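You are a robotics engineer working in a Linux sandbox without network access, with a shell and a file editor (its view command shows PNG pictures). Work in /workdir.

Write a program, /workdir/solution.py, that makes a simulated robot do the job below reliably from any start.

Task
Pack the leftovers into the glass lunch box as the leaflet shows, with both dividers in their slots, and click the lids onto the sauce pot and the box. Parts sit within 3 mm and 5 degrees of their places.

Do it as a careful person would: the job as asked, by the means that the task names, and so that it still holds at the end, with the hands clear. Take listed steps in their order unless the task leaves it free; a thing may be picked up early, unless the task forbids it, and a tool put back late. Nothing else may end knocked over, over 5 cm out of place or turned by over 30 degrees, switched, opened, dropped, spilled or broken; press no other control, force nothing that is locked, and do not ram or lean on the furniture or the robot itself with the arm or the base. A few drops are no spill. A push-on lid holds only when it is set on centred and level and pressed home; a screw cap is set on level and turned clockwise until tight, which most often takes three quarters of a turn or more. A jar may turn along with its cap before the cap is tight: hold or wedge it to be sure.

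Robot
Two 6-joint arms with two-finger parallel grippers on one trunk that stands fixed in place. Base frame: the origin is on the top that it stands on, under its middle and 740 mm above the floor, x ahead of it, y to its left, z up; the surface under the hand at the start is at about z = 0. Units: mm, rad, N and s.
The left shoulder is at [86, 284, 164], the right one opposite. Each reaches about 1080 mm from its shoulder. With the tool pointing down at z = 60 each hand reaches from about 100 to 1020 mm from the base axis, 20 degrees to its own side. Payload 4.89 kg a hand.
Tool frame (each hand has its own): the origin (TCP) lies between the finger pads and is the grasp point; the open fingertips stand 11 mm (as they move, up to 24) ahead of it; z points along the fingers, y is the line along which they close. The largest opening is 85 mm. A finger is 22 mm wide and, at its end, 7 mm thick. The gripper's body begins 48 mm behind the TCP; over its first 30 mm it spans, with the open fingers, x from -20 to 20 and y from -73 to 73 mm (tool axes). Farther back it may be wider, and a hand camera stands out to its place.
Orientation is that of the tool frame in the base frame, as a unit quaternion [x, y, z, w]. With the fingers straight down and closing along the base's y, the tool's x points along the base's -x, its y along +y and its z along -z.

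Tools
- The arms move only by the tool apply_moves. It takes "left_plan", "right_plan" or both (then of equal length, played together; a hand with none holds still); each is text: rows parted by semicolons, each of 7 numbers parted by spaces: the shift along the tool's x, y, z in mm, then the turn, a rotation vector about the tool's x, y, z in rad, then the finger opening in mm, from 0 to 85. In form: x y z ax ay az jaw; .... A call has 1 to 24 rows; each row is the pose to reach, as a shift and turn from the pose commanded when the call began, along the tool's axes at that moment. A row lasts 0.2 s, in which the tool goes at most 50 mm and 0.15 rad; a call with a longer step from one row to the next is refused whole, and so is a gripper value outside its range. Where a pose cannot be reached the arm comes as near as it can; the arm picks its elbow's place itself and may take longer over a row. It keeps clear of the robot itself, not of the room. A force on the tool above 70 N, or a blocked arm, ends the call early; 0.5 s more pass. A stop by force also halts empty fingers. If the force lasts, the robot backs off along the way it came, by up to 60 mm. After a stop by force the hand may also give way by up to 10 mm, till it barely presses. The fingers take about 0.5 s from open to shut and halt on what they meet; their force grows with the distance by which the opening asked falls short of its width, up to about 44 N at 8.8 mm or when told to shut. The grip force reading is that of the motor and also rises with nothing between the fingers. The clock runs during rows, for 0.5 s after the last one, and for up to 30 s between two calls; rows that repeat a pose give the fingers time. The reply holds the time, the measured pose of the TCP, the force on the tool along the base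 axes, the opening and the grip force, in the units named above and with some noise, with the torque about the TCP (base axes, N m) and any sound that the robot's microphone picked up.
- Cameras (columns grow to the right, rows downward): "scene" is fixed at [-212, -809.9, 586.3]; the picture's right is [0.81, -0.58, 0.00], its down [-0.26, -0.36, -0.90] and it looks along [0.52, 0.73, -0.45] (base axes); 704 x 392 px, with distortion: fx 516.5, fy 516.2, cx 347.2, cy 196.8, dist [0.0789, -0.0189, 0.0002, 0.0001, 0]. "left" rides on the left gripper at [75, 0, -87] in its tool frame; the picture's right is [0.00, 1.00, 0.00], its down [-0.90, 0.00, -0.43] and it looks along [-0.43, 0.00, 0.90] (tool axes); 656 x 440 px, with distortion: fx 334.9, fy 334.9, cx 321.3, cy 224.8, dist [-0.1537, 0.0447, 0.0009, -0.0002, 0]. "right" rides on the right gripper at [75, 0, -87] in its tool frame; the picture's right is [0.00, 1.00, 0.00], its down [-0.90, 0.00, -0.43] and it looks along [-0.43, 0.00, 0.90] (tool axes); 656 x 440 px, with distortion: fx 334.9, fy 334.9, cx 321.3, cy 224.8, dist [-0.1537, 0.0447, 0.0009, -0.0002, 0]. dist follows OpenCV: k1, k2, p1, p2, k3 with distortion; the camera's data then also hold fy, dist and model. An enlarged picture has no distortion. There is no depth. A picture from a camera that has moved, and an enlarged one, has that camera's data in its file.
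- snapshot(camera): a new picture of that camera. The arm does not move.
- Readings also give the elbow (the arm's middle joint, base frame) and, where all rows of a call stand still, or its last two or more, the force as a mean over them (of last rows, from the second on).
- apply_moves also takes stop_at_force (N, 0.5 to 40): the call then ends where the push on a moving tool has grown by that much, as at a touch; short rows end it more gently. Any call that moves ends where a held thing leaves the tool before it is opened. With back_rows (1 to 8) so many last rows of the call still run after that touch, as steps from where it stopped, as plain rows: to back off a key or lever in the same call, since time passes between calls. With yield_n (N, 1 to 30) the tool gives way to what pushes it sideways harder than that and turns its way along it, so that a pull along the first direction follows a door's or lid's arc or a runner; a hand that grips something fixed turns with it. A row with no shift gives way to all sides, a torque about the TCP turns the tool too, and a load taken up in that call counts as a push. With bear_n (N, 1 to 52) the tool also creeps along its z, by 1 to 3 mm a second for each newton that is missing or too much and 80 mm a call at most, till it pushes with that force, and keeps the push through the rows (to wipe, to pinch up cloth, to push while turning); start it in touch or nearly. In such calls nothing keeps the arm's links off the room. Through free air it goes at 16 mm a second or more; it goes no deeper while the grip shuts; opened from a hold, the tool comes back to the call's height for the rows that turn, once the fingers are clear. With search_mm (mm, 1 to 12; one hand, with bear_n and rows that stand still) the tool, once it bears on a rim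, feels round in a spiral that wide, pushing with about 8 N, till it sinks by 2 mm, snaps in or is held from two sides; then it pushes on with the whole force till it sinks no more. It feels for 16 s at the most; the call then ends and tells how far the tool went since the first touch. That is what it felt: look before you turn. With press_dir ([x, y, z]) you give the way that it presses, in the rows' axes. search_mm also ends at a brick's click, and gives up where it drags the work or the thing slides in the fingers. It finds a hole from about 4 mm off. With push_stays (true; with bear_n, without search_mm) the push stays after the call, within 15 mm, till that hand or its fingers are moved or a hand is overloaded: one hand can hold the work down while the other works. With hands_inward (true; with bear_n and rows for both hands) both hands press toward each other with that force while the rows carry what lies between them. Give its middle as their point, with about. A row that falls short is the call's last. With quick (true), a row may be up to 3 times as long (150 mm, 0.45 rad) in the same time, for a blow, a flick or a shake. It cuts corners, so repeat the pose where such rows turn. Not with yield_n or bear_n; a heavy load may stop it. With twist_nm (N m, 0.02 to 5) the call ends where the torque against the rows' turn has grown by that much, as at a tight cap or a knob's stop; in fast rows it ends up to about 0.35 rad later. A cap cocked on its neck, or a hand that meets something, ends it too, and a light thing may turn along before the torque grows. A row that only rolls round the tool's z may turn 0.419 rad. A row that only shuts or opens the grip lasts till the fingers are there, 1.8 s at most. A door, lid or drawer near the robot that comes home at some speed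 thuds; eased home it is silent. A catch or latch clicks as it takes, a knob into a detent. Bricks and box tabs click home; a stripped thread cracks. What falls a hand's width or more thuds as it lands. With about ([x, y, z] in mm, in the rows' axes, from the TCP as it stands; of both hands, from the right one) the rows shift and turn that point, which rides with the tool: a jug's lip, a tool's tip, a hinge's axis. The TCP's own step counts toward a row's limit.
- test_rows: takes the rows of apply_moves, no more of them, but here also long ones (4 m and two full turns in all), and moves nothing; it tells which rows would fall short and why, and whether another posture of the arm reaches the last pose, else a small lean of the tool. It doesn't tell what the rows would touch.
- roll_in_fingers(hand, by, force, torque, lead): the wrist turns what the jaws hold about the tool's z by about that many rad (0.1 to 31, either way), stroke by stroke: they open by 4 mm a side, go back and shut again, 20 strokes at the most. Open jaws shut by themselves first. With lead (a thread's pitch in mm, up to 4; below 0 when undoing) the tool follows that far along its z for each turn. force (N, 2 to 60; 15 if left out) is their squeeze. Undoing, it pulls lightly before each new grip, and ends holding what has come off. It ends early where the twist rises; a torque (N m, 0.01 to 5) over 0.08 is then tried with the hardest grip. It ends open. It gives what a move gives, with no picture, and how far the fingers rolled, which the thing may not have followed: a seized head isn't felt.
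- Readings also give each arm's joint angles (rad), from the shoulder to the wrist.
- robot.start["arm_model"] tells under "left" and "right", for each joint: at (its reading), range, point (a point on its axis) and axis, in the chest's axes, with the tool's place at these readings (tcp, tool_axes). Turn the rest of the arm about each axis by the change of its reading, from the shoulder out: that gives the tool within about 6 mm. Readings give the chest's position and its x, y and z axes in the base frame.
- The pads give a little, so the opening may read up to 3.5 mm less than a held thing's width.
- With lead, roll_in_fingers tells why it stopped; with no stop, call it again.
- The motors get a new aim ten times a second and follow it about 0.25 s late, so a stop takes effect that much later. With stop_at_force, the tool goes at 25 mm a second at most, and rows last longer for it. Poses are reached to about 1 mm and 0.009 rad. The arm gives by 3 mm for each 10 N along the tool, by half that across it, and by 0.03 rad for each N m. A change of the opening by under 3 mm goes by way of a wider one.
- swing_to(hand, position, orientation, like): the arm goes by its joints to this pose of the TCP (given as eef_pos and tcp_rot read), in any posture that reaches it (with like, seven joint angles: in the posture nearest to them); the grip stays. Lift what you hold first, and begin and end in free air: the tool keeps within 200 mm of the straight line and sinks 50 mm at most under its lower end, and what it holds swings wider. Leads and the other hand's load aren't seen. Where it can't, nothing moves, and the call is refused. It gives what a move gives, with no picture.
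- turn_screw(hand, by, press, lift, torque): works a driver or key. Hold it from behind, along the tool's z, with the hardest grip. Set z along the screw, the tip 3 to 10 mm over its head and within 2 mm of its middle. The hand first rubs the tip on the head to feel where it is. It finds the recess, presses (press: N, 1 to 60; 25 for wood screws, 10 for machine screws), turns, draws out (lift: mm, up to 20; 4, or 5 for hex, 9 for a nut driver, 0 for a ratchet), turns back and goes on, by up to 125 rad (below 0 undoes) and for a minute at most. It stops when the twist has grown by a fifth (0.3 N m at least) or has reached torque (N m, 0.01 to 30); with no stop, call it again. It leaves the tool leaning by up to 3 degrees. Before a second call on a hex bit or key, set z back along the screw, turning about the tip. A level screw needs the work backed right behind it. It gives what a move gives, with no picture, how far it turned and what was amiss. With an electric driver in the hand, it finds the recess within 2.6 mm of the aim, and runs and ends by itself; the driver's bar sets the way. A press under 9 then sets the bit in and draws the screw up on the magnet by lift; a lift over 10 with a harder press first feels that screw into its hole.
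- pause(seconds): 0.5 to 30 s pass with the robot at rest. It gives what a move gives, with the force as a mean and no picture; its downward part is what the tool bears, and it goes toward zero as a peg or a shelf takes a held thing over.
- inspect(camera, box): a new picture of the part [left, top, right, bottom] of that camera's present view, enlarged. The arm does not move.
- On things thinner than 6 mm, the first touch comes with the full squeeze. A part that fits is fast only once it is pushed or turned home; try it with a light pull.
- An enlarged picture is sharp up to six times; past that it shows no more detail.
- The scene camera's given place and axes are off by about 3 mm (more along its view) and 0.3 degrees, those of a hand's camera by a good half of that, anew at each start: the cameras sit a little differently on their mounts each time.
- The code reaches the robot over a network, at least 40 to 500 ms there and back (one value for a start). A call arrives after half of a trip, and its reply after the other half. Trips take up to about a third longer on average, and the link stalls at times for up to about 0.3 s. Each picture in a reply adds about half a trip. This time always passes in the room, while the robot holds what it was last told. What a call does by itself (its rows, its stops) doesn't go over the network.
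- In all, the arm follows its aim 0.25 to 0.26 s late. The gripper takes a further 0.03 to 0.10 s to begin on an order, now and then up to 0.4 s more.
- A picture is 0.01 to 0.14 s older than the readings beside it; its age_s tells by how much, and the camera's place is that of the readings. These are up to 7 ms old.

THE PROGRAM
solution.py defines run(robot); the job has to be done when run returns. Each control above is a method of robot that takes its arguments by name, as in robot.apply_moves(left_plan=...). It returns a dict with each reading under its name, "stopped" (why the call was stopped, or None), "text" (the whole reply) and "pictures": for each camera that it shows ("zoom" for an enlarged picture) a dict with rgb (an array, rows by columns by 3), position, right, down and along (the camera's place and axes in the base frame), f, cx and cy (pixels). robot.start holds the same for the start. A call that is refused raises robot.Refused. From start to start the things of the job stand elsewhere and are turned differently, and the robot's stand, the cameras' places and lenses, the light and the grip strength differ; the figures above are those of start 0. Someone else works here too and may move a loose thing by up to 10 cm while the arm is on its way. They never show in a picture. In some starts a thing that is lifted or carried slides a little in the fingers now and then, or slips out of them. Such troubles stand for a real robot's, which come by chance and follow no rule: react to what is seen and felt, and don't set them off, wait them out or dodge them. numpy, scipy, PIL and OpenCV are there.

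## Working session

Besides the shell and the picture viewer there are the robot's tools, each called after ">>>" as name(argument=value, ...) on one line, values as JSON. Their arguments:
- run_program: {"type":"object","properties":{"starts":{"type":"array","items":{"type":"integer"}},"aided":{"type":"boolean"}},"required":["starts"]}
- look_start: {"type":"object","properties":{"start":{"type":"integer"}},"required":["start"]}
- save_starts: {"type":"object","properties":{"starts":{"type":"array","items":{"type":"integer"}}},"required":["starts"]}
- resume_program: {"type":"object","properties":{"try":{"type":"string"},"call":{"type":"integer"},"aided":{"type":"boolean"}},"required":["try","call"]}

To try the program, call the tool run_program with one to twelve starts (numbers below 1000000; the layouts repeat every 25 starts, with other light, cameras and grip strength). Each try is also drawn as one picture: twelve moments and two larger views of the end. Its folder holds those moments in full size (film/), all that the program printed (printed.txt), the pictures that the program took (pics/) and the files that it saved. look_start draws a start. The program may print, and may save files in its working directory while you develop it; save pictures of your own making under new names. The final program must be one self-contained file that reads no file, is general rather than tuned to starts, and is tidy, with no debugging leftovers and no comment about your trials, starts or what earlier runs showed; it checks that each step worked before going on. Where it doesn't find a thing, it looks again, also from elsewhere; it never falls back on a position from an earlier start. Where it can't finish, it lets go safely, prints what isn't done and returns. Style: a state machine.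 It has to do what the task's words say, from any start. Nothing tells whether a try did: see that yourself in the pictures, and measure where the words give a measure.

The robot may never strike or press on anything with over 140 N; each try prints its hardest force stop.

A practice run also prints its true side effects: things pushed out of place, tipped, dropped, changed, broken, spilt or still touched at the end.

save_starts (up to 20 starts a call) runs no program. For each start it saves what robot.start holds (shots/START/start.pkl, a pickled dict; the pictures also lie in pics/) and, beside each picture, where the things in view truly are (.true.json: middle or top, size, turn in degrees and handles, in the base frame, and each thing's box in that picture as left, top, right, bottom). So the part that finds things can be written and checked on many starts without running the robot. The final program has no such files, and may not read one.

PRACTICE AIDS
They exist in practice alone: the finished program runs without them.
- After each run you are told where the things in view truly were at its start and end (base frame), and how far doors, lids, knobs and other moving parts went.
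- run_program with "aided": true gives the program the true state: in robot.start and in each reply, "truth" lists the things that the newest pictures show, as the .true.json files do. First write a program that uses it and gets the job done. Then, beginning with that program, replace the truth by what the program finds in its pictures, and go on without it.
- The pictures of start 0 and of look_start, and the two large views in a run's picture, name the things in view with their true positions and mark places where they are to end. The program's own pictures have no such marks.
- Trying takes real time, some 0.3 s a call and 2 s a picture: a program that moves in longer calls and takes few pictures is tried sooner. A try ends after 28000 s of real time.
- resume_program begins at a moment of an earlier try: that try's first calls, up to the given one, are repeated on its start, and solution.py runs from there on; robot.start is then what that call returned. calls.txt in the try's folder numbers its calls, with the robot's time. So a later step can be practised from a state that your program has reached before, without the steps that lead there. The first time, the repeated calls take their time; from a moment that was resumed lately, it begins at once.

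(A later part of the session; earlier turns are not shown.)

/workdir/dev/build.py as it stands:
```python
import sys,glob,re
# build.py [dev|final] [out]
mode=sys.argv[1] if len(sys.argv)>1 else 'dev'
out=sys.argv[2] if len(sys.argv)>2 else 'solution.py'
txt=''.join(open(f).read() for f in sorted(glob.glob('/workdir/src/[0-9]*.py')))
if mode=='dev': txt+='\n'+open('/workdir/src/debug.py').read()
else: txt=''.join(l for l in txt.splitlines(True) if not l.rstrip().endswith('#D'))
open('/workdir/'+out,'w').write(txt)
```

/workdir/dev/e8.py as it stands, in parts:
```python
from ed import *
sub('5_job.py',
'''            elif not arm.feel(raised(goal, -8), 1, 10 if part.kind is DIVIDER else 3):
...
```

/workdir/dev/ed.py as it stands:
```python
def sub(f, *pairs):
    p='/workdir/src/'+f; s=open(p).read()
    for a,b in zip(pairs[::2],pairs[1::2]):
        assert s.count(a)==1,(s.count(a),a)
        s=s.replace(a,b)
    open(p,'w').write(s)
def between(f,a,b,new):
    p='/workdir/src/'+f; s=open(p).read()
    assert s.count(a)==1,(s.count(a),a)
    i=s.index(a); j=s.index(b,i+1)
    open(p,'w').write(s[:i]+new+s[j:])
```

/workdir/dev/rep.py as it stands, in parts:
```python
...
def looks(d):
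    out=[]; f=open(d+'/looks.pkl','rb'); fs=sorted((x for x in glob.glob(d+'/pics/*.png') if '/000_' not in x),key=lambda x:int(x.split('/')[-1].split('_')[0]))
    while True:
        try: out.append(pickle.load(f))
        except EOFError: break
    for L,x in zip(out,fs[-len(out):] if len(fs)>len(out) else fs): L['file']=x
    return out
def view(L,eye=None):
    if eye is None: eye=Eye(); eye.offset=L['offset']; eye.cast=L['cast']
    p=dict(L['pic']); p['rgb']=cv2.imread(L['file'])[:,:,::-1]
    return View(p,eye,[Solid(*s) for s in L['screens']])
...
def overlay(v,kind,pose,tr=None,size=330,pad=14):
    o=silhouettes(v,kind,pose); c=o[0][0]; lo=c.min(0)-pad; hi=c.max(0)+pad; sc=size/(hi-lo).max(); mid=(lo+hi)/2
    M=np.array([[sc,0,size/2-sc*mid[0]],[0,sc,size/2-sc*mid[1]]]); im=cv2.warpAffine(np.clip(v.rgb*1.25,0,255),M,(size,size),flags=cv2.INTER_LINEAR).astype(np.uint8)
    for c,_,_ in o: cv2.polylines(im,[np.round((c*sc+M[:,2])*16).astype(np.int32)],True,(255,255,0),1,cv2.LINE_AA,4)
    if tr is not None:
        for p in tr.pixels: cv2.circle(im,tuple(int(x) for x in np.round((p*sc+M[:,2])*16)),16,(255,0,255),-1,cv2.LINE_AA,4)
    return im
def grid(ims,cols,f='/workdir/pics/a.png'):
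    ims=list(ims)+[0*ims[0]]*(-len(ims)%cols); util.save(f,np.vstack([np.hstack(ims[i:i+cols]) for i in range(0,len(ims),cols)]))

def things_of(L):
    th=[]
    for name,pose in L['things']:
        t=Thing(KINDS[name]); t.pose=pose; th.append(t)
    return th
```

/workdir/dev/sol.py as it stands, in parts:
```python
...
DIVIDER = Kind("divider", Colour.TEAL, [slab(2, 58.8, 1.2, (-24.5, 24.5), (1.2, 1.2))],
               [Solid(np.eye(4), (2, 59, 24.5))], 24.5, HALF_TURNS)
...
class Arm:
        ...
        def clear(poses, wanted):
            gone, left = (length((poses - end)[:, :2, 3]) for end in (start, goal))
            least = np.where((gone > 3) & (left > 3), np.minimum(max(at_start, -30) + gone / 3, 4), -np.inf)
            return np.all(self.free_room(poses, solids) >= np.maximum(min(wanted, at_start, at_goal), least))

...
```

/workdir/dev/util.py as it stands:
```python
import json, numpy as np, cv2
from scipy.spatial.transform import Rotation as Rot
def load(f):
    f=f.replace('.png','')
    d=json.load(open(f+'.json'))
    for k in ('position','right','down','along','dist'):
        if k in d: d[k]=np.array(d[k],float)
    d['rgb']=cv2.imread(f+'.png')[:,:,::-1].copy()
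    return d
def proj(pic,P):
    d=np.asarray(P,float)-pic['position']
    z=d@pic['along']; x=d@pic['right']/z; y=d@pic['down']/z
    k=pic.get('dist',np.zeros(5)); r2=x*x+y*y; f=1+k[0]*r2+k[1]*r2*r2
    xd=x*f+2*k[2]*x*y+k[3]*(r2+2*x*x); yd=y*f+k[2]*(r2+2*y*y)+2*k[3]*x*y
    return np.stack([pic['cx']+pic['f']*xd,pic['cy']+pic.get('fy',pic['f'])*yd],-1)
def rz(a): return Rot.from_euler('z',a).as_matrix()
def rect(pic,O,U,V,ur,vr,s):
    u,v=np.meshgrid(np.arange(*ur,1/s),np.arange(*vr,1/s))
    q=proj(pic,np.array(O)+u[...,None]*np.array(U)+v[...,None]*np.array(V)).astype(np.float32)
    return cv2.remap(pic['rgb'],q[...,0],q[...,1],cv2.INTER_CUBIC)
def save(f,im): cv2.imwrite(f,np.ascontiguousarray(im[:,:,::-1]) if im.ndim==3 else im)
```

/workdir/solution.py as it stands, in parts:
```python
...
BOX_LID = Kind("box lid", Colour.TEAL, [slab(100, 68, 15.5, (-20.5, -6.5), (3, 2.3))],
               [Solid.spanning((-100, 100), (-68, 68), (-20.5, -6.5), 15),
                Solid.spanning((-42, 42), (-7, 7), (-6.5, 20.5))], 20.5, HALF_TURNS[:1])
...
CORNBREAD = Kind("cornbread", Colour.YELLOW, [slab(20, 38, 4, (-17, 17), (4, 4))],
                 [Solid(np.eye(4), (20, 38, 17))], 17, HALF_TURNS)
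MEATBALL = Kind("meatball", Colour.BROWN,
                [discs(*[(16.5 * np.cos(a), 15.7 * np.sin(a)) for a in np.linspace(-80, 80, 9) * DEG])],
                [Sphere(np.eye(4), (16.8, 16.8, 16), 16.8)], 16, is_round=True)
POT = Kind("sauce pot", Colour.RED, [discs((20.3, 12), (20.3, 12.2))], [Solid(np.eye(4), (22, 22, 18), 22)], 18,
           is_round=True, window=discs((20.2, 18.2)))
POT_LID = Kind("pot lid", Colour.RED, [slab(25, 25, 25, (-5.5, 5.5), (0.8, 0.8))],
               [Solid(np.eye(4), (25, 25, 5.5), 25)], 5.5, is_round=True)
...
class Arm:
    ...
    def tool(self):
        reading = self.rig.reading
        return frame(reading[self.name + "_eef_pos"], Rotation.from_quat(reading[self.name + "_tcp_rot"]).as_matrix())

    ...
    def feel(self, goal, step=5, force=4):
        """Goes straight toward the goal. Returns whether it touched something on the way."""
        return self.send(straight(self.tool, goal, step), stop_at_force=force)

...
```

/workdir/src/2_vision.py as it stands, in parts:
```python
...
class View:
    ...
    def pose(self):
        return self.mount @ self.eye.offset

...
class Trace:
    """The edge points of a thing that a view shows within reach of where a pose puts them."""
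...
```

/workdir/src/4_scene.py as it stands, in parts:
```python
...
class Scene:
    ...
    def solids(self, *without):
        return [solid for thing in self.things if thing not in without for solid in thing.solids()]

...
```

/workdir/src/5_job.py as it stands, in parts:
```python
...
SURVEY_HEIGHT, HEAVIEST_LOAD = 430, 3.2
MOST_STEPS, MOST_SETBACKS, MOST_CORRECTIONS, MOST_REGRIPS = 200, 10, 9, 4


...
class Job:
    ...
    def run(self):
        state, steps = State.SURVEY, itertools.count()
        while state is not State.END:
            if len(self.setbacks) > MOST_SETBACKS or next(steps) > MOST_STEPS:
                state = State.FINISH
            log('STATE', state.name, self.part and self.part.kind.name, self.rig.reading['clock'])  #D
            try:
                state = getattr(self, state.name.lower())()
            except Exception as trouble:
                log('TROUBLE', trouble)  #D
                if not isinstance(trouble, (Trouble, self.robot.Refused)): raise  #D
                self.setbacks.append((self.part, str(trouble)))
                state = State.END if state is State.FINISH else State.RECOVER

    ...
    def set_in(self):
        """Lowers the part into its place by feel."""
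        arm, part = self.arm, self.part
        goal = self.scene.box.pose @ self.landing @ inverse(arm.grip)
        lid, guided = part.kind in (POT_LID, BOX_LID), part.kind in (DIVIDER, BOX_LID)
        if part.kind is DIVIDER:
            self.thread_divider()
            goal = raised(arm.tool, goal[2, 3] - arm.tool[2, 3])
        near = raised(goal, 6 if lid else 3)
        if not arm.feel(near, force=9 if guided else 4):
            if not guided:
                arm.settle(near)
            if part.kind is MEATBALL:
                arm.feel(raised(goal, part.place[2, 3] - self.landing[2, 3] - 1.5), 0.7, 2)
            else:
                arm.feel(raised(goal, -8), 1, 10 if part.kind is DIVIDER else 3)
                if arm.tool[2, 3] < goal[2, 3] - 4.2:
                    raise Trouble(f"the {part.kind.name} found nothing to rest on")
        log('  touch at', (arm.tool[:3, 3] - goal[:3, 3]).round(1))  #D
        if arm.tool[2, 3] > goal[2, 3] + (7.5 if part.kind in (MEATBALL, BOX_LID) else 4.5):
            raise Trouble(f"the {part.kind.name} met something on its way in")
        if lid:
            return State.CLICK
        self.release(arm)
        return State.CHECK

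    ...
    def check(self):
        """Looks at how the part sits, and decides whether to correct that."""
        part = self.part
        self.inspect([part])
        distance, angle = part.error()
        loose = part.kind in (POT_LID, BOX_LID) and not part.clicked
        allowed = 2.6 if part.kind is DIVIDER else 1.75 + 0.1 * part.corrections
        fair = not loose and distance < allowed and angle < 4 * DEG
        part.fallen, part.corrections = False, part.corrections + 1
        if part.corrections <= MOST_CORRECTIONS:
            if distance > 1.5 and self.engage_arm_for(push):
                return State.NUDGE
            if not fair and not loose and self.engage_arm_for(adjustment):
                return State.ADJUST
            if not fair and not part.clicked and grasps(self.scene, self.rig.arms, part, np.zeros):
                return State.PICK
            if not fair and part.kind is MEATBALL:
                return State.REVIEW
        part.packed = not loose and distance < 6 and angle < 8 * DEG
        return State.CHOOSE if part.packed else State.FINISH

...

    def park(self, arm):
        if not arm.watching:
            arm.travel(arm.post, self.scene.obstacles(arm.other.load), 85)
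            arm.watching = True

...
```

```bash
cd /workdir/dev && cat > y6.py <<'E'
from rep import *
Ls={L['n']:L for L in looks('/workdir/runs/039_start69')}
ims=[]
for n in (48,49):
    L=Ls[n]; v=view(L); th=things_of(L); me=max((t for t in th if t.kind is DIVIDER),key=lambda t:t.pose[2,3]); sol=[s for t in th if t is not me for s in t.solids()]
    tr=Trace(v,DIVIDER,me.pose,3,sol); print(n,len(tr.pixels),tr.expected,v.pose[:3,3])
    v.rgb=v.rgb*(0.6+0.4*v.clear[...,None]); ims.append(overlay(v,DIVIDER,me.pose,tr,size=600,pad=60))
grid(ims,2)
E
python3 y6.py; sed -n 215,432p ../src/4_scene.py
```

```text
48 88 89 [ 278.03572068 -190.21237199  209.86360035]
49 103 103 [420.02855699 328.96751018 405.6118236 ]


def hand_room(tools, opening, solids):
    points = mapped(tools, hand_skin(opening, fine=True))
    return np.where(points[..., 2].min(1) > 0, room(points, 0, solids, 12.), -9)


def shortfall(value, ample, least):
    """A cost that grows from 0 to 1 as the value falls from ample to least, and is infinite below."""
    return np.where(value < least, np.inf, np.clip((ample - value) / (ample - least), 0, 1))


def approach_cost(arm, tools, opening, solids, way, least):
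    """What it costs to bring the hand to each tool pose from the given offsets of it; infinite where it can't."""
    solids = solids + arm.other.solids(arm.other.post)
    stations = [tools] + [frame(tools[:, :3, 3] + offset, tools[:, :3, :3]) for offset in way]
    cost = 40 * shortfall(np.min([arm.arm_room(poses, solids) for poses in (stations[0], stations[-1])], 0), 45, 10)
    fine = np.isfinite(cost)
    if fine.any():
        cost[fine] += 40 * shortfall(np.min([hand_room(poses[fine], opening, solids) for poses in stations], 0),
                                     least + 7, least)
    return cost


def short_of_the_wall(place):
    """The fingers have no room to hold a meatball at an outer place, so it is set down short of it."""
    return shift(y=np.clip(place[1, 3], -BALL_LANDING, BALL_LANDING) - place[1, 3]) @ place


def landing(scene, arm, part, grip, width):
    """Where in the box's frame to let go of a part held with that grip, and what that costs."""
    place, spins, drops, leans = short_of_the_wall(part.place), (0, 180), (0,), (0,)
    if part is scene.pot_lid:
        place = shift(*scene.pot.seat[:2, 3], place[2, 3])
    if part.kind is MEATBALL:
        drops = range(0, 11)
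        if place[1, 3]:
            leans = np.sign(place[1, 3]) * np.array([0, 5, 9])
        else:
            spins = [half + way * angle for half in (0, 180) for way in (1, -1) for angle in range(44, 57, 2)]
    options = np.array(list(itertools.product(spins, drops, leans)))
    poses = np.stack([raised(place, drop) @ turn("x", lean * DEG) @ turn("z", spin * DEG)
                      for spin, drop, lean in options])
    tools = scene.box.pose @ poses @ inverse(grip)
    solids = scene.obstacles(part, *[scene.pot] * (part is scene.pot_lid))
    cost = approach_cost(arm, tools, width + 3, solids, np.outer((8, 20, 70), UP), -1)
    rolls = arm.posture(tools)[0][:, 5]
    cost += options[:, 1] ** 2 + 1.5 * np.abs(rolls - arm.roll(arm.tool)) * (arm.load is part)
    return poses[cost.argmin()], cost.min()


def can_stand(kind, grip):
    """Whether a thing held with that grip can be stood upright on the table."""
    return kind is not DIVIDER and mapped(inverse(grip), hand_skin(50))[:, 2].min() > -kind.rest


def grasps(scene, arms, part, dice, with_landing=True):
    """The feasible ways to pick a part up, cheapest first. dice varies the order after a failure."""
    found, solids = [], scene.obstacles(part)
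    for hold, arm in itertools.product(holds(part), arms):
        if len(found) >= 8 and hold.cost > found[7].cost:
            break
        tools = part.pose @ part.kind.twins @ hold.tool
        way = [-distance * tools[:, :3, 2] for distance in (12, 25, 50, HOVER)]
        cost = approach_cost(arm, tools, hold.opening, solids, way, -0.5 if part.fallen or part.seat is not None else 1)
        if np.isfinite(cost).any():
            cost[hand_room(tools, hold.width + 3, solids) < -1] = np.inf
            direct = landing(scene, arm, part, inverse(hold.tool), hold.width)[1] if with_landing else 0
            regrip = 160 if can_stand(part.kind, inverse(hold.tool)) else 300
            cost += hold.cost + min(direct, regrip) + length(part.pose[:3, 3] - arm.base) / 25
            cost += 3 * np.abs(arm.posture(tools)[0][:, 5] - arm.roll(arm.tool) / 2) + 6 * arm.watching
            cost += dice(len(cost))
            found += [Grasp(arm, part.kind.twins[index], hold, cost[index])
                      for index in np.argsort(cost)[:3] if np.isfinite(cost[index])]
            found.sort(key=lambda grasp: grasp.cost)
    return found


def adjustment(scene, arm, part):
    """A hold, and the tool poses before and after it shifts a part within its bay to where it belongs, or None.

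    Where the hand has no room to come down right over the part, the closing fingers do the shifting.
    """
    goal, twins = scene.box.pose @ short_of_the_wall(part.nearest_place()), part.kind.twins
    error = (part.pose - goal)[:3, 3]
    if part.kind in (DIVIDER, BOX_LID) or abs((part.place - part.seat)[0, 3]) > 15 or part.error()[1] > 20 * DEG:
        return None
    choices = [hold for hold in holds(part) if hold.cost <= 30 and tilt(hold.tool) > 179 * DEG]
    if part.kind is MEATBALL:
        goal = frame(goal[:3, 3], scene.box.pose[:3, :3])
        twins = turn("z", np.add.outer((0, 180), np.outer((1, -1), (5, 25, 36, 40, 43, 46, 49))).ravel() * DEG)
        choices = [Hold(pointing_down(0) @ shift(z=-fingertip(33) - high), 2 * np.sqrt(16.5 ** 2 - high ** 2), opening,
                        high) for high in (0, 5, 8) for opening in (37, 40, 44)]
    solids, best = scene.obstacles(*[scene.pot] * part.clicked), (np.inf, None)
    for hold in choices:
        ends = goal @ twins @ hold.tool
        cost = approach_cost(arm, ends, round(hold.width) + 3, scene.obstacles(part, scene.pot), [20 * UP], 0)
        cost += hold.cost + 2 * np.abs(arm.posture(ends)[0][:, 5] - arm.roll(arm.tool))
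        ends, cost = ends[np.isfinite(cost)], cost[np.isfinite(cost)]
        for shares in ((1, 1, 0), (1, 0, 0), (0.5, 0.5, 0), (0, 0, 0)) if len(ends) else ():
            errors = error @ ends[:, :3, :3]
            starts, left = ends @ frame(errors * shares), (1 - shares[0]) * np.abs(errors[:, 0])
            total = 3 * approach_cost(arm, raised(starts, 3), hold.opening, solids, [20 * UP, 50 * UP], 0.5)
            total += cost + np.where(left < 6, 8 * left ** 2, np.inf)
            if total.min() < best[0]:
                best = total.min(), (hold, starts[total.argmin()], ends[total.argmin()])
    return best[1]


def push(scene, arm, part):
    """The next push that brings a meatball within its bay nearer to its place, or None."""
    across, along = (part.place - part.seat)[:2, 3] * (1, np.sign(part.place[1, 3]))
    if part.kind is not MEATBALL or abs(across) > 15:
        return None
    if max(abs(across), -along) > 1.7 + max(along, 0) / 6:
        off_wall = push_off_wall(scene, arm, part, int(-along > abs(across)))
        if off_wall or abs(across) > 3 and adjustment(scene, arm, part):
            return off_wall
    return outward_push(scene, arm, part) if along > 0.8 else None


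def best_push(scene, arm, part, opening, along, spots, least):
    """The push along a direction through four spots in the box's frame, with the hand the handier way round."""
    tools = scene.box.pose @ frame(spots)[:, None] @ pointing_down(heading(along) + np.array([90, -90]) * DEG)
    cost = sum(approach_cost(arm, each, opening, scene.obstacles(part), [55 * UP], least) for each in tools[::2])
    cost += 5 * np.abs(arm.posture(tools[0])[0][:, 5] - arm.roll(arm.tool))
    return Push(opening, *tools[:, cost.argmin()]) if np.isfinite(cost.min()) else None


def outward_push(scene, arm, part):
    """A push with the shut fingers' back. A long one stops short, which leaves the next some way on which to steer."""
    way, outward = (part.place - part.seat)[:3, 3], np.sign(part.place[1, 3])
    short = 5 if outward * way[1] > 8.5 else 0
    for limit in np.arange(28, -1, -4) * DEG:
        slant = np.clip(np.arctan2(way[0], outward * way[1] - short), -limit, limit)
        along = np.array([np.sin(slant), outward * np.cos(slant), 0])
        touch = (*part.seat[:2, 3], PUSH_HEIGHT + fingertip(0) - BOX.rest) - PUSH_REACH * along
        spots = touch + np.outer((-3, -3, way @ along - short, way @ along - short - 4.5), along)
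        found = best_push(scene, arm, part, 0, along, spots, 1.5 * bool(limit))
        if found:
            return found
    return None


def push_off_wall(scene, arm, part, axis):
    """A push with one fingertip, the hand astride the wall. The nearer the wall, the higher it meets the meatball."""
    way = (part.place - part.seat)[:3, 3]
    along, distance = np.sign(way[axis]) * np.eye(3)[axis], abs(way[axis])
    aside, to_wall = np.clip(way[1 - axis], -4.5, 4.5) * np.eye(3)[1 - axis], BALL_TO_WALL[axis] - distance
    reach = np.clip(to_wall - 10, 10.2, 13.9)
    height = part.place[2, 3] + np.sqrt(16.5 ** 2 - reach ** 2) - 2 + fingertip(ASTRIDE)
    backs = (-min(to_wall - 9, reach + 3), -min(to_wall - 7.5, reach + 3), distance - reach, distance - reach - 2)
    spots = (*part.seat[:2, 3], height) + aside + np.outer(np.subtract(backs, ASTRIDE / 2 + 7), along)
    return best_push(scene, arm, part, ASTRIDE, along, spots + np.outer((7, 0, 0, 2), UP), 0)


def free_spot(scene, arm):
    """A pose on a clear and handy part of the table in which the arm can stand its load, or None."""
    part, solids = arm.load, scene.obstacles(arm.load)
    if not can_stand(part.kind, arm.grip):
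        return None
    spots = np.array(list(itertools.product(range(160, 560, 20), range(-420, 421, 20), [part.kind.rest])), float)
    poses = (frame(spots)[:, None] @ turn("z", np.arange(0, 360, 45) * DEG)).reshape(-1, 4, 4)
    outline, upright = np.concatenate([solid.skin(20) for solid in part.kind.solids]), holds(part)[0].tool
    cost = 60 * shortfall(room(mapped(poses, outline), 0, solids + arm.solids()[:3]), 45, 20)
    cost += apart(poses, part.pose) / 15
    poses, cost = poses[np.argsort(cost)[:1200]], np.sort(cost)[:1200]
    handy = [[each.arm_room(raised(poses @ upright, height), solids + each.other.solids(each.other.post))
              for height in (0, HOVER)] for each in (arm, arm.other)]
    cost += 60 * shortfall(np.min(handy, 1).max(0), 60, 35)
    poses, cost = poses[np.argsort(cost)[:300]], np.sort(cost)[:300]
    cost += approach_cost(arm, poses @ inverse(arm.grip), 85, solids, [CARRY_HEIGHT * UP], 3)
    return poses[cost.argmin()] if np.isfinite(cost.min()) else None


def meetings(scene, giver):
    """The ways for the other hand to take a hand's load in the air, best first: the load's pose, and the grasp."""
    part, taker, found = giver.load, giver.other, []
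    given = inverse(giver.grip)
    hand, solids = [solid.carried(given) for solid in hand_solids(min(giver.gap + 10, 85))], scene.obstacles(part)
    spots = frame(list(itertools.product((300, 370, 440), (-80, 0, 80), (150, 210))))
    spots = (spots[:, None] @ turn("z", np.arange(-60, 61, 15) * DEG)).reshape(-1, 4, 4)
    for hold in holds(part):
        tools = part.kind.twins @ hold.tool
        if hold.opening < min(hold.width + 16, 85) or tilt(hold.tool) < 130 * DEG:
            continue
        gaps = np.min([room(mapped(backed(tools, back), hand_skin(hold.opening)), 0, hand) for back in (0, 25, 50)], 0)
        costs = hold.cost + 100 * shortfall(gaps, 30, 8) - 100 * tools[:, :3, 2] @ given[:3, 2]
        for index in np.argsort(costs)[:min(4, np.isfinite(costs).sum())]:
            up = -unit(given[:3, 2] + tools[index, :3, 2])
            left = giver.side * unit(tools[index, :3, 2] - given[:3, 2])
            poses = spots @ frame(axes=[np.cross(left, up), left, up])
            cost = costs[index] + poses[:, 2, 3] / 10
            for arm, each in ((giver, poses @ given), (taker, poses @ tools[index])):
                cost += 60 * shortfall(np.minimum(*(arm.free_room(backed(each, back), solids) for back in (0, HOVER))),
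                                       50, 20)
                cost += 30 * np.abs(arm.posture(each)[0][:, 4] - np.pi / 2) ** 2
            found += [(poses[best], Grasp(taker, part.kind.twins[index], hold, cost[best]))
                      for best in np.argsort(cost)[:2] if np.isfinite(cost[best])]
    return sorted(found, key=lambda meeting: meeting[1].cost)


def viewpoints(arm, target, distance, solids, angle=12 * DEG):
    """Clear upright tool poses from which the camera sees the target at that angle from straight above."""
    sight = shift(*(distance * np.array([np.sin(angle), 0, -np.cos(angle)]) - CAMERA[:3, 3]))
    tools = frame(target[:3, 3]) @ pointing_down(heading(target[:3, 0]) + np.arange(0, 360, 15) * DEG) @ sight
    return tools[arm.free_room(tools, solids + arm.other.solids(arm.other.post)) > 20]


def watch_post(scene, arm):
    """Where an idle hand waits: out of the other's way, with the box in its camera's view."""
    box = scene.box.pose[:3, 3]
    spots = np.array(list(itertools.product((340, 400, 460), arm.side * np.arange(240, 441, 20), [330])), float)
    tools = frame(spots) @ pointing_down(heading(box - spots), -10 * DEG)
    cost = 300 * shortfall(arm.free_room(tools, scene.obstacles()), 50, 15)
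    return tools[np.argmin(cost + np.abs(arm.side * (spots[:, 1] - box[1]) - 370) + np.abs(spots[:, 0] - 400) / 3)]
```

View /workdir/pics/a.png

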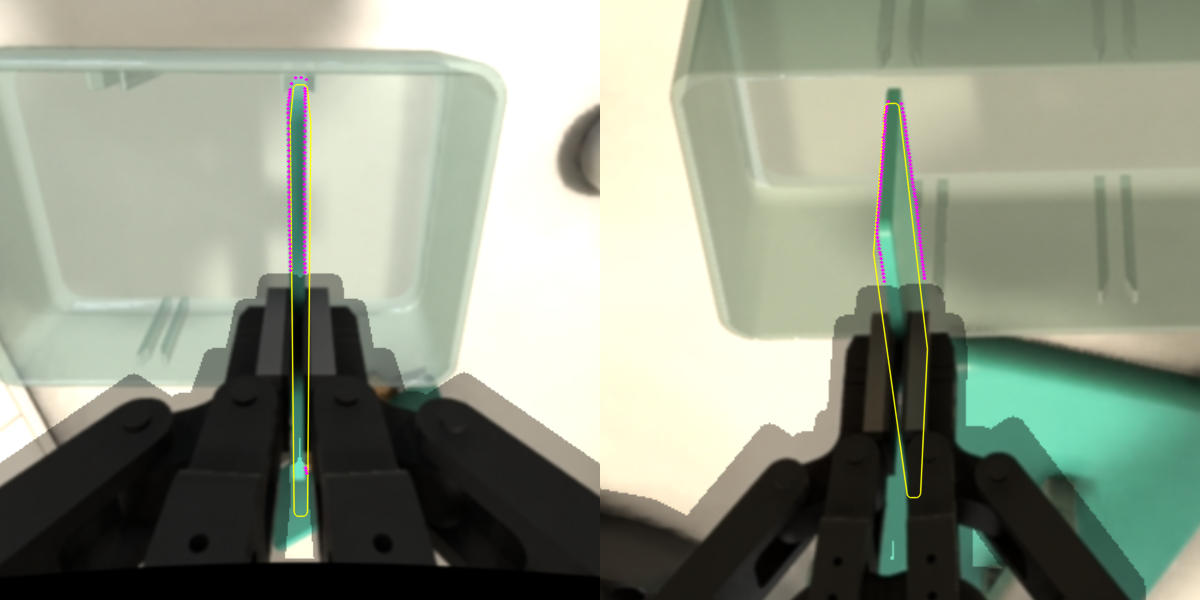

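```bash
cd /workdir/dev && python3 - <<'E'
from ed import *
sub('5_job.py',
'''        if arm.tool[2, 3] > goal[2, 3] + (7.5 if part.kind in (MEATBALL, BOX_LID) else 4.5):
''','''        if arm.tool[2, 3] > goal[2, 3] + EARLIEST_TOUCH[part.kind]:
''',
'''MOST_STEPS, MOST_SETBACKS, MOST_CORRECTIONS, MOST_REGRIPS = 200, 10, 9, 4
''','''EARLIEST_TOUCH = {DIVIDER: 20, MEATBALL: 7.5, CORNBREAD: 4.5, POT: 4.5, POT_LID: 4.5, BOX_LID: 7.5}
MOST_STEPS, MOST_SETBACKS, MOST_CORRECTIONS, MOST_REGRIPS = 260, 8, 9, 4
''',
'''            if len(self.setbacks) > MOST_SETBACKS or next(steps) > MOST_STEPS:
''','''            if self.setbacks_with_part() > MOST_SETBACKS or next(steps) > MOST_STEPS:
''',
'''        part = self.part
        failures = sum(failed is part for failed, _ in self.setbacks)
''','''        part, failures = self.part, self.setbacks_with_part()
''',
'''    def park(self, arm):
''','''    def setbacks_with_part(self):
        return sum(part is self.part for part, _ in self.setbacks)

    def park(self, arm):
''',
'''        """Lowers the part into its place by feel."""
''','''        """Lowers the part into its place by feel. One that has slid in the fingers touches down early."""
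''')
E
cd .. && python3 dev/build.py dev && python3 -m py_compile solution.py && awk '$1>=412 && $1<=476' runs/039_start70/log.txt | grep "STATE\|TROUBLE\|box lid" | cut -c1-160 | head -40;  awk '$1>=140 && $1<=164' runs/039_start92/log.txt | cut -c1-140
```

```text
417 STATE CARRY box lid 671.3
418 TROUBLE stopped in row 1 (right hand): the held thing left the tool; the commanded pose is now the measured one
418 STATE RECOVER box lid 672.2
419 STATE SURVEY box lid 673.3
435 cand box lid [ 343. -364. 26.] 10.45 0.57
435 cand box lid [ 355. -295. 97.] 4.06 0.86
435 cand box lid [ 343. -365. 26.] 10.52 0.58
435 cand box lid [458. -66. 21.] 1.63 4.7
435 cand box lid [395. -94. 96.] 0.41 1.13
435 cand box lid [ 391. -108. -10.] 1.5 1.01
435 fit survey box lid [ 343.1 -364.7 25.6] tilt 1.0 q None ERR [-2.9 4.3 4.6] y2.3 truetilt 0
435 STATE CHOOSE box lid 694.8
435 STATE STUDY box lid 694.8
446 cand box lid [ 346. -370. 24.] 7.43 0.41
446 cand box lid [ 313. -291. 101.] 0.9 1.17
446 cand box lid [ 348. -370. 23.] 7.5 0.44
446 cand box lid [ 346. -370. 22.] 7.57 0.37
446 cand box lid [ 355. -432. 94.] 1.21 1.48
446 cand box lid [ 347. -369. 22.] 7.58 0.42
446 fit study box lid [ 346.4 -369.8 20.1] tilt 0.1 q 0.88 ERR [ 0.4 -0.8 -0.9] y0.2 truetilt 0
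446 fit study box lid [ 346.4 -369.8 20.2] tilt 0.1 q 0.88 ERR [ 0.4 -0.8 -0.8] y0.2 truetilt 0
446 fit study box lid [ 346.4 -369.8 20.1] tilt 0.1 q 0.88 ERR [ 0.4 -0.8 -0.9] y0.2 truetilt 0
446 fit study box lid [ 346.4 -369.8 20.1] tilt 0.1 q 0.88 ERR [ 0.4 -0.8 -0.9] y0.2 truetilt 0
446 STATE PICK box lid 721.1
449 fit track box lid [ 346.3 -369.7 20.5] tilt 0.0 q 1.0 ERR [ 0.3 -0.7 -0.5] y0.3 truetilt 0
451 fit track box lid [ 346.3 -369.8 20.5] tilt 0.0 q 1.0 ERR [ 0.3 -0.8 -0.5] y0.3 truetilt 0
460 STATE CARRY box lid 742.7
463 fit held box lid [390.2 -81.3 91.4] tilt 0.5 q 1.0 ERR [ 0.2 -0.3 -0.6] y-0.2 truetilt 0
463 fit prior box lid [391. -81.5 92. ] tilt 0.1 q 1.0 ERR [ 1. -0.5 -0. ] y-0.3 truetilt 0
465 STATE SET_IN box lid 748.9
467 STATE CLICK box lid 752.5
472 STATE CHECK box lid 763.7
474 fit track box lid [389.7 -80. 68.7] tilt 0.2 q 1.0 ERR [-0.3 -1. -1.3] y0.5 truetilt 0
474 SEAT box lid seen [ 0. 0. -0.8] TRUE [0. 0. 0.5] yaw -1.0 tilt 0
474 STATE CHOOSE box lid 765.0
474 STATE FINISH None 765.0
140 fit track meatball [276.8 445.3 16. ] tilt 0.0 q 1.0 ERR [-0.2 0.3 0. ] truetilt 0
141 mv l 255.6 5 [287.4, 437.3, 67.0] F [-0.8, 0.6, -1.1] g 49.2 0.0
142 fit track meatball [276.5 445.3 16. ] tilt 0.0 q 0.98 ERR [-0.5 0.3 0. ] truetilt 0
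143 mv l 257.2 2 [287.4, 435.9, 68.5] F [-0.4, -0.5, -0.1] g 49.2 0.1
144 mv l 259.5 8 [280.0, 443.1, 32.0] F [-0.3, -0.9, -0.1] g 49.2 0.0 stop_at_force=4
145 mv l 261.0 3 [279.8, 443.0, 32.0] F [0.2, 0.1, -0.3] g 32.8 12.5
146 mv l 262.8 5 [279.6, 442.8, 56.7] F [0.2, -0.1, 0.3] g 32.8 13.1
147 mv l 264.3 4 [279.6, 442.4, 103.7] F [0.4, -0.4, 0.4] g 32.8 13.1
147 STATE CARRY meatball 264.3
148 mv l 267.9 14 [255.4, 37.2, 105.0] F [0.5, 0.5, 0.2] g 32.2 11.7
149 fit track lunch box [227.6 -17.4 30. ] tilt 0.0 q 1.0 ERR [-0.4 0.6 0. ] y-0.5 truetilt 0
149 landing [ 0. -13.5 0. ] 0 9 36.4
150 mv l 269.6 2 [256.1, 39.1, 97.0] F [0.1, -0.2, -0.8] g 32.2 11.7
151 mv l 270.7 2 [256.0, 39.0, 95.8] F [0.2, 0.5, -1.0] g 32.2 12.0
152 mv l 271.8 2 [255.0, 38.3, 97.2] F [-0.6, 0.6, -1.0] g 32.2 12.1
153 mv l 272.9 2 [255.8, 39.5, 96.7] F [-0.1, 0.1, -0.7] g 32.2 11.4
153 STATE SET_IN meatball 272.9
154 mv l 276.1 12 [255.3, 37.0, 40.5] F [0.3, 0.5, -0.6] g 31.5 11.1 stop_at_force=4
155 mv l 277.2 2 [255.7, 39.4, 40.5] F [0.1, -0.5, -0.2] g 31.5 11.1
156 mv l 278.4 2 [256.0, 37.7, 41.3] F [0.4, -0.6, 0.0] g 31.5 11.3
157 mv l 279.5 2 [256.3, 39.0, 41.3] F [-0.1, -0.5, -0.4] g 31.5 11.0
158 mv l 280.7 2 [255.5, 38.8, 40.3] F [-1.2, 0.2, -0.9] g 31.5 11.1
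159 mv l 282.5 6 [255.5, 38.6, 38.7] F [0.6, 0.2, 0.5] g 31.5 11.3 stop_at_force=2 stopped in row 5 (left hand): the force on the tool chang
159 touch at [-0.1 -0.1 0.9]
160 mv l 284.0 3 [255.5, 38.6, 38.6] F [-0.1, -0.1, -0.1] g 36.2 0.1
161 mv l 285.9 6 [254.6, 38.8, 88.5] F [-0.4, 0.1, 1.1] g 36.2 0.1
161 STATE CHECK meatball 285.9
162 mv l 287.5 4 [255.0, 6.0, 138.0] F [-0.4, -0.3, -0.6] g 85.3 0.1
163 fit track lunch box [227.9 -17.8 30. ] tilt 0.0 q 1.0 ERR [-0.1 0.2 0. ] y-0.5 truetilt 0
163 fit track meatball [255.7 43. 22. ] tilt 0.0 q 1.0 ERR [-0.3 0. 0. ] truetilt 39
163 SEAT meatball seen [ -0.7 -16.6 0. ] TRUE [ -0.7 -15.9 -0. ] yaw -68.0 tilt 39
163 STATE ADJUST meatball 287.5
163 NOTE adjust 40 8 [-63.2 21.9 22.8] -155
164 mv l 292.2 5 [255.7, 43.5, 106.5] F [-0.3, -0.1, 0.0] g 39.9 0.1
```

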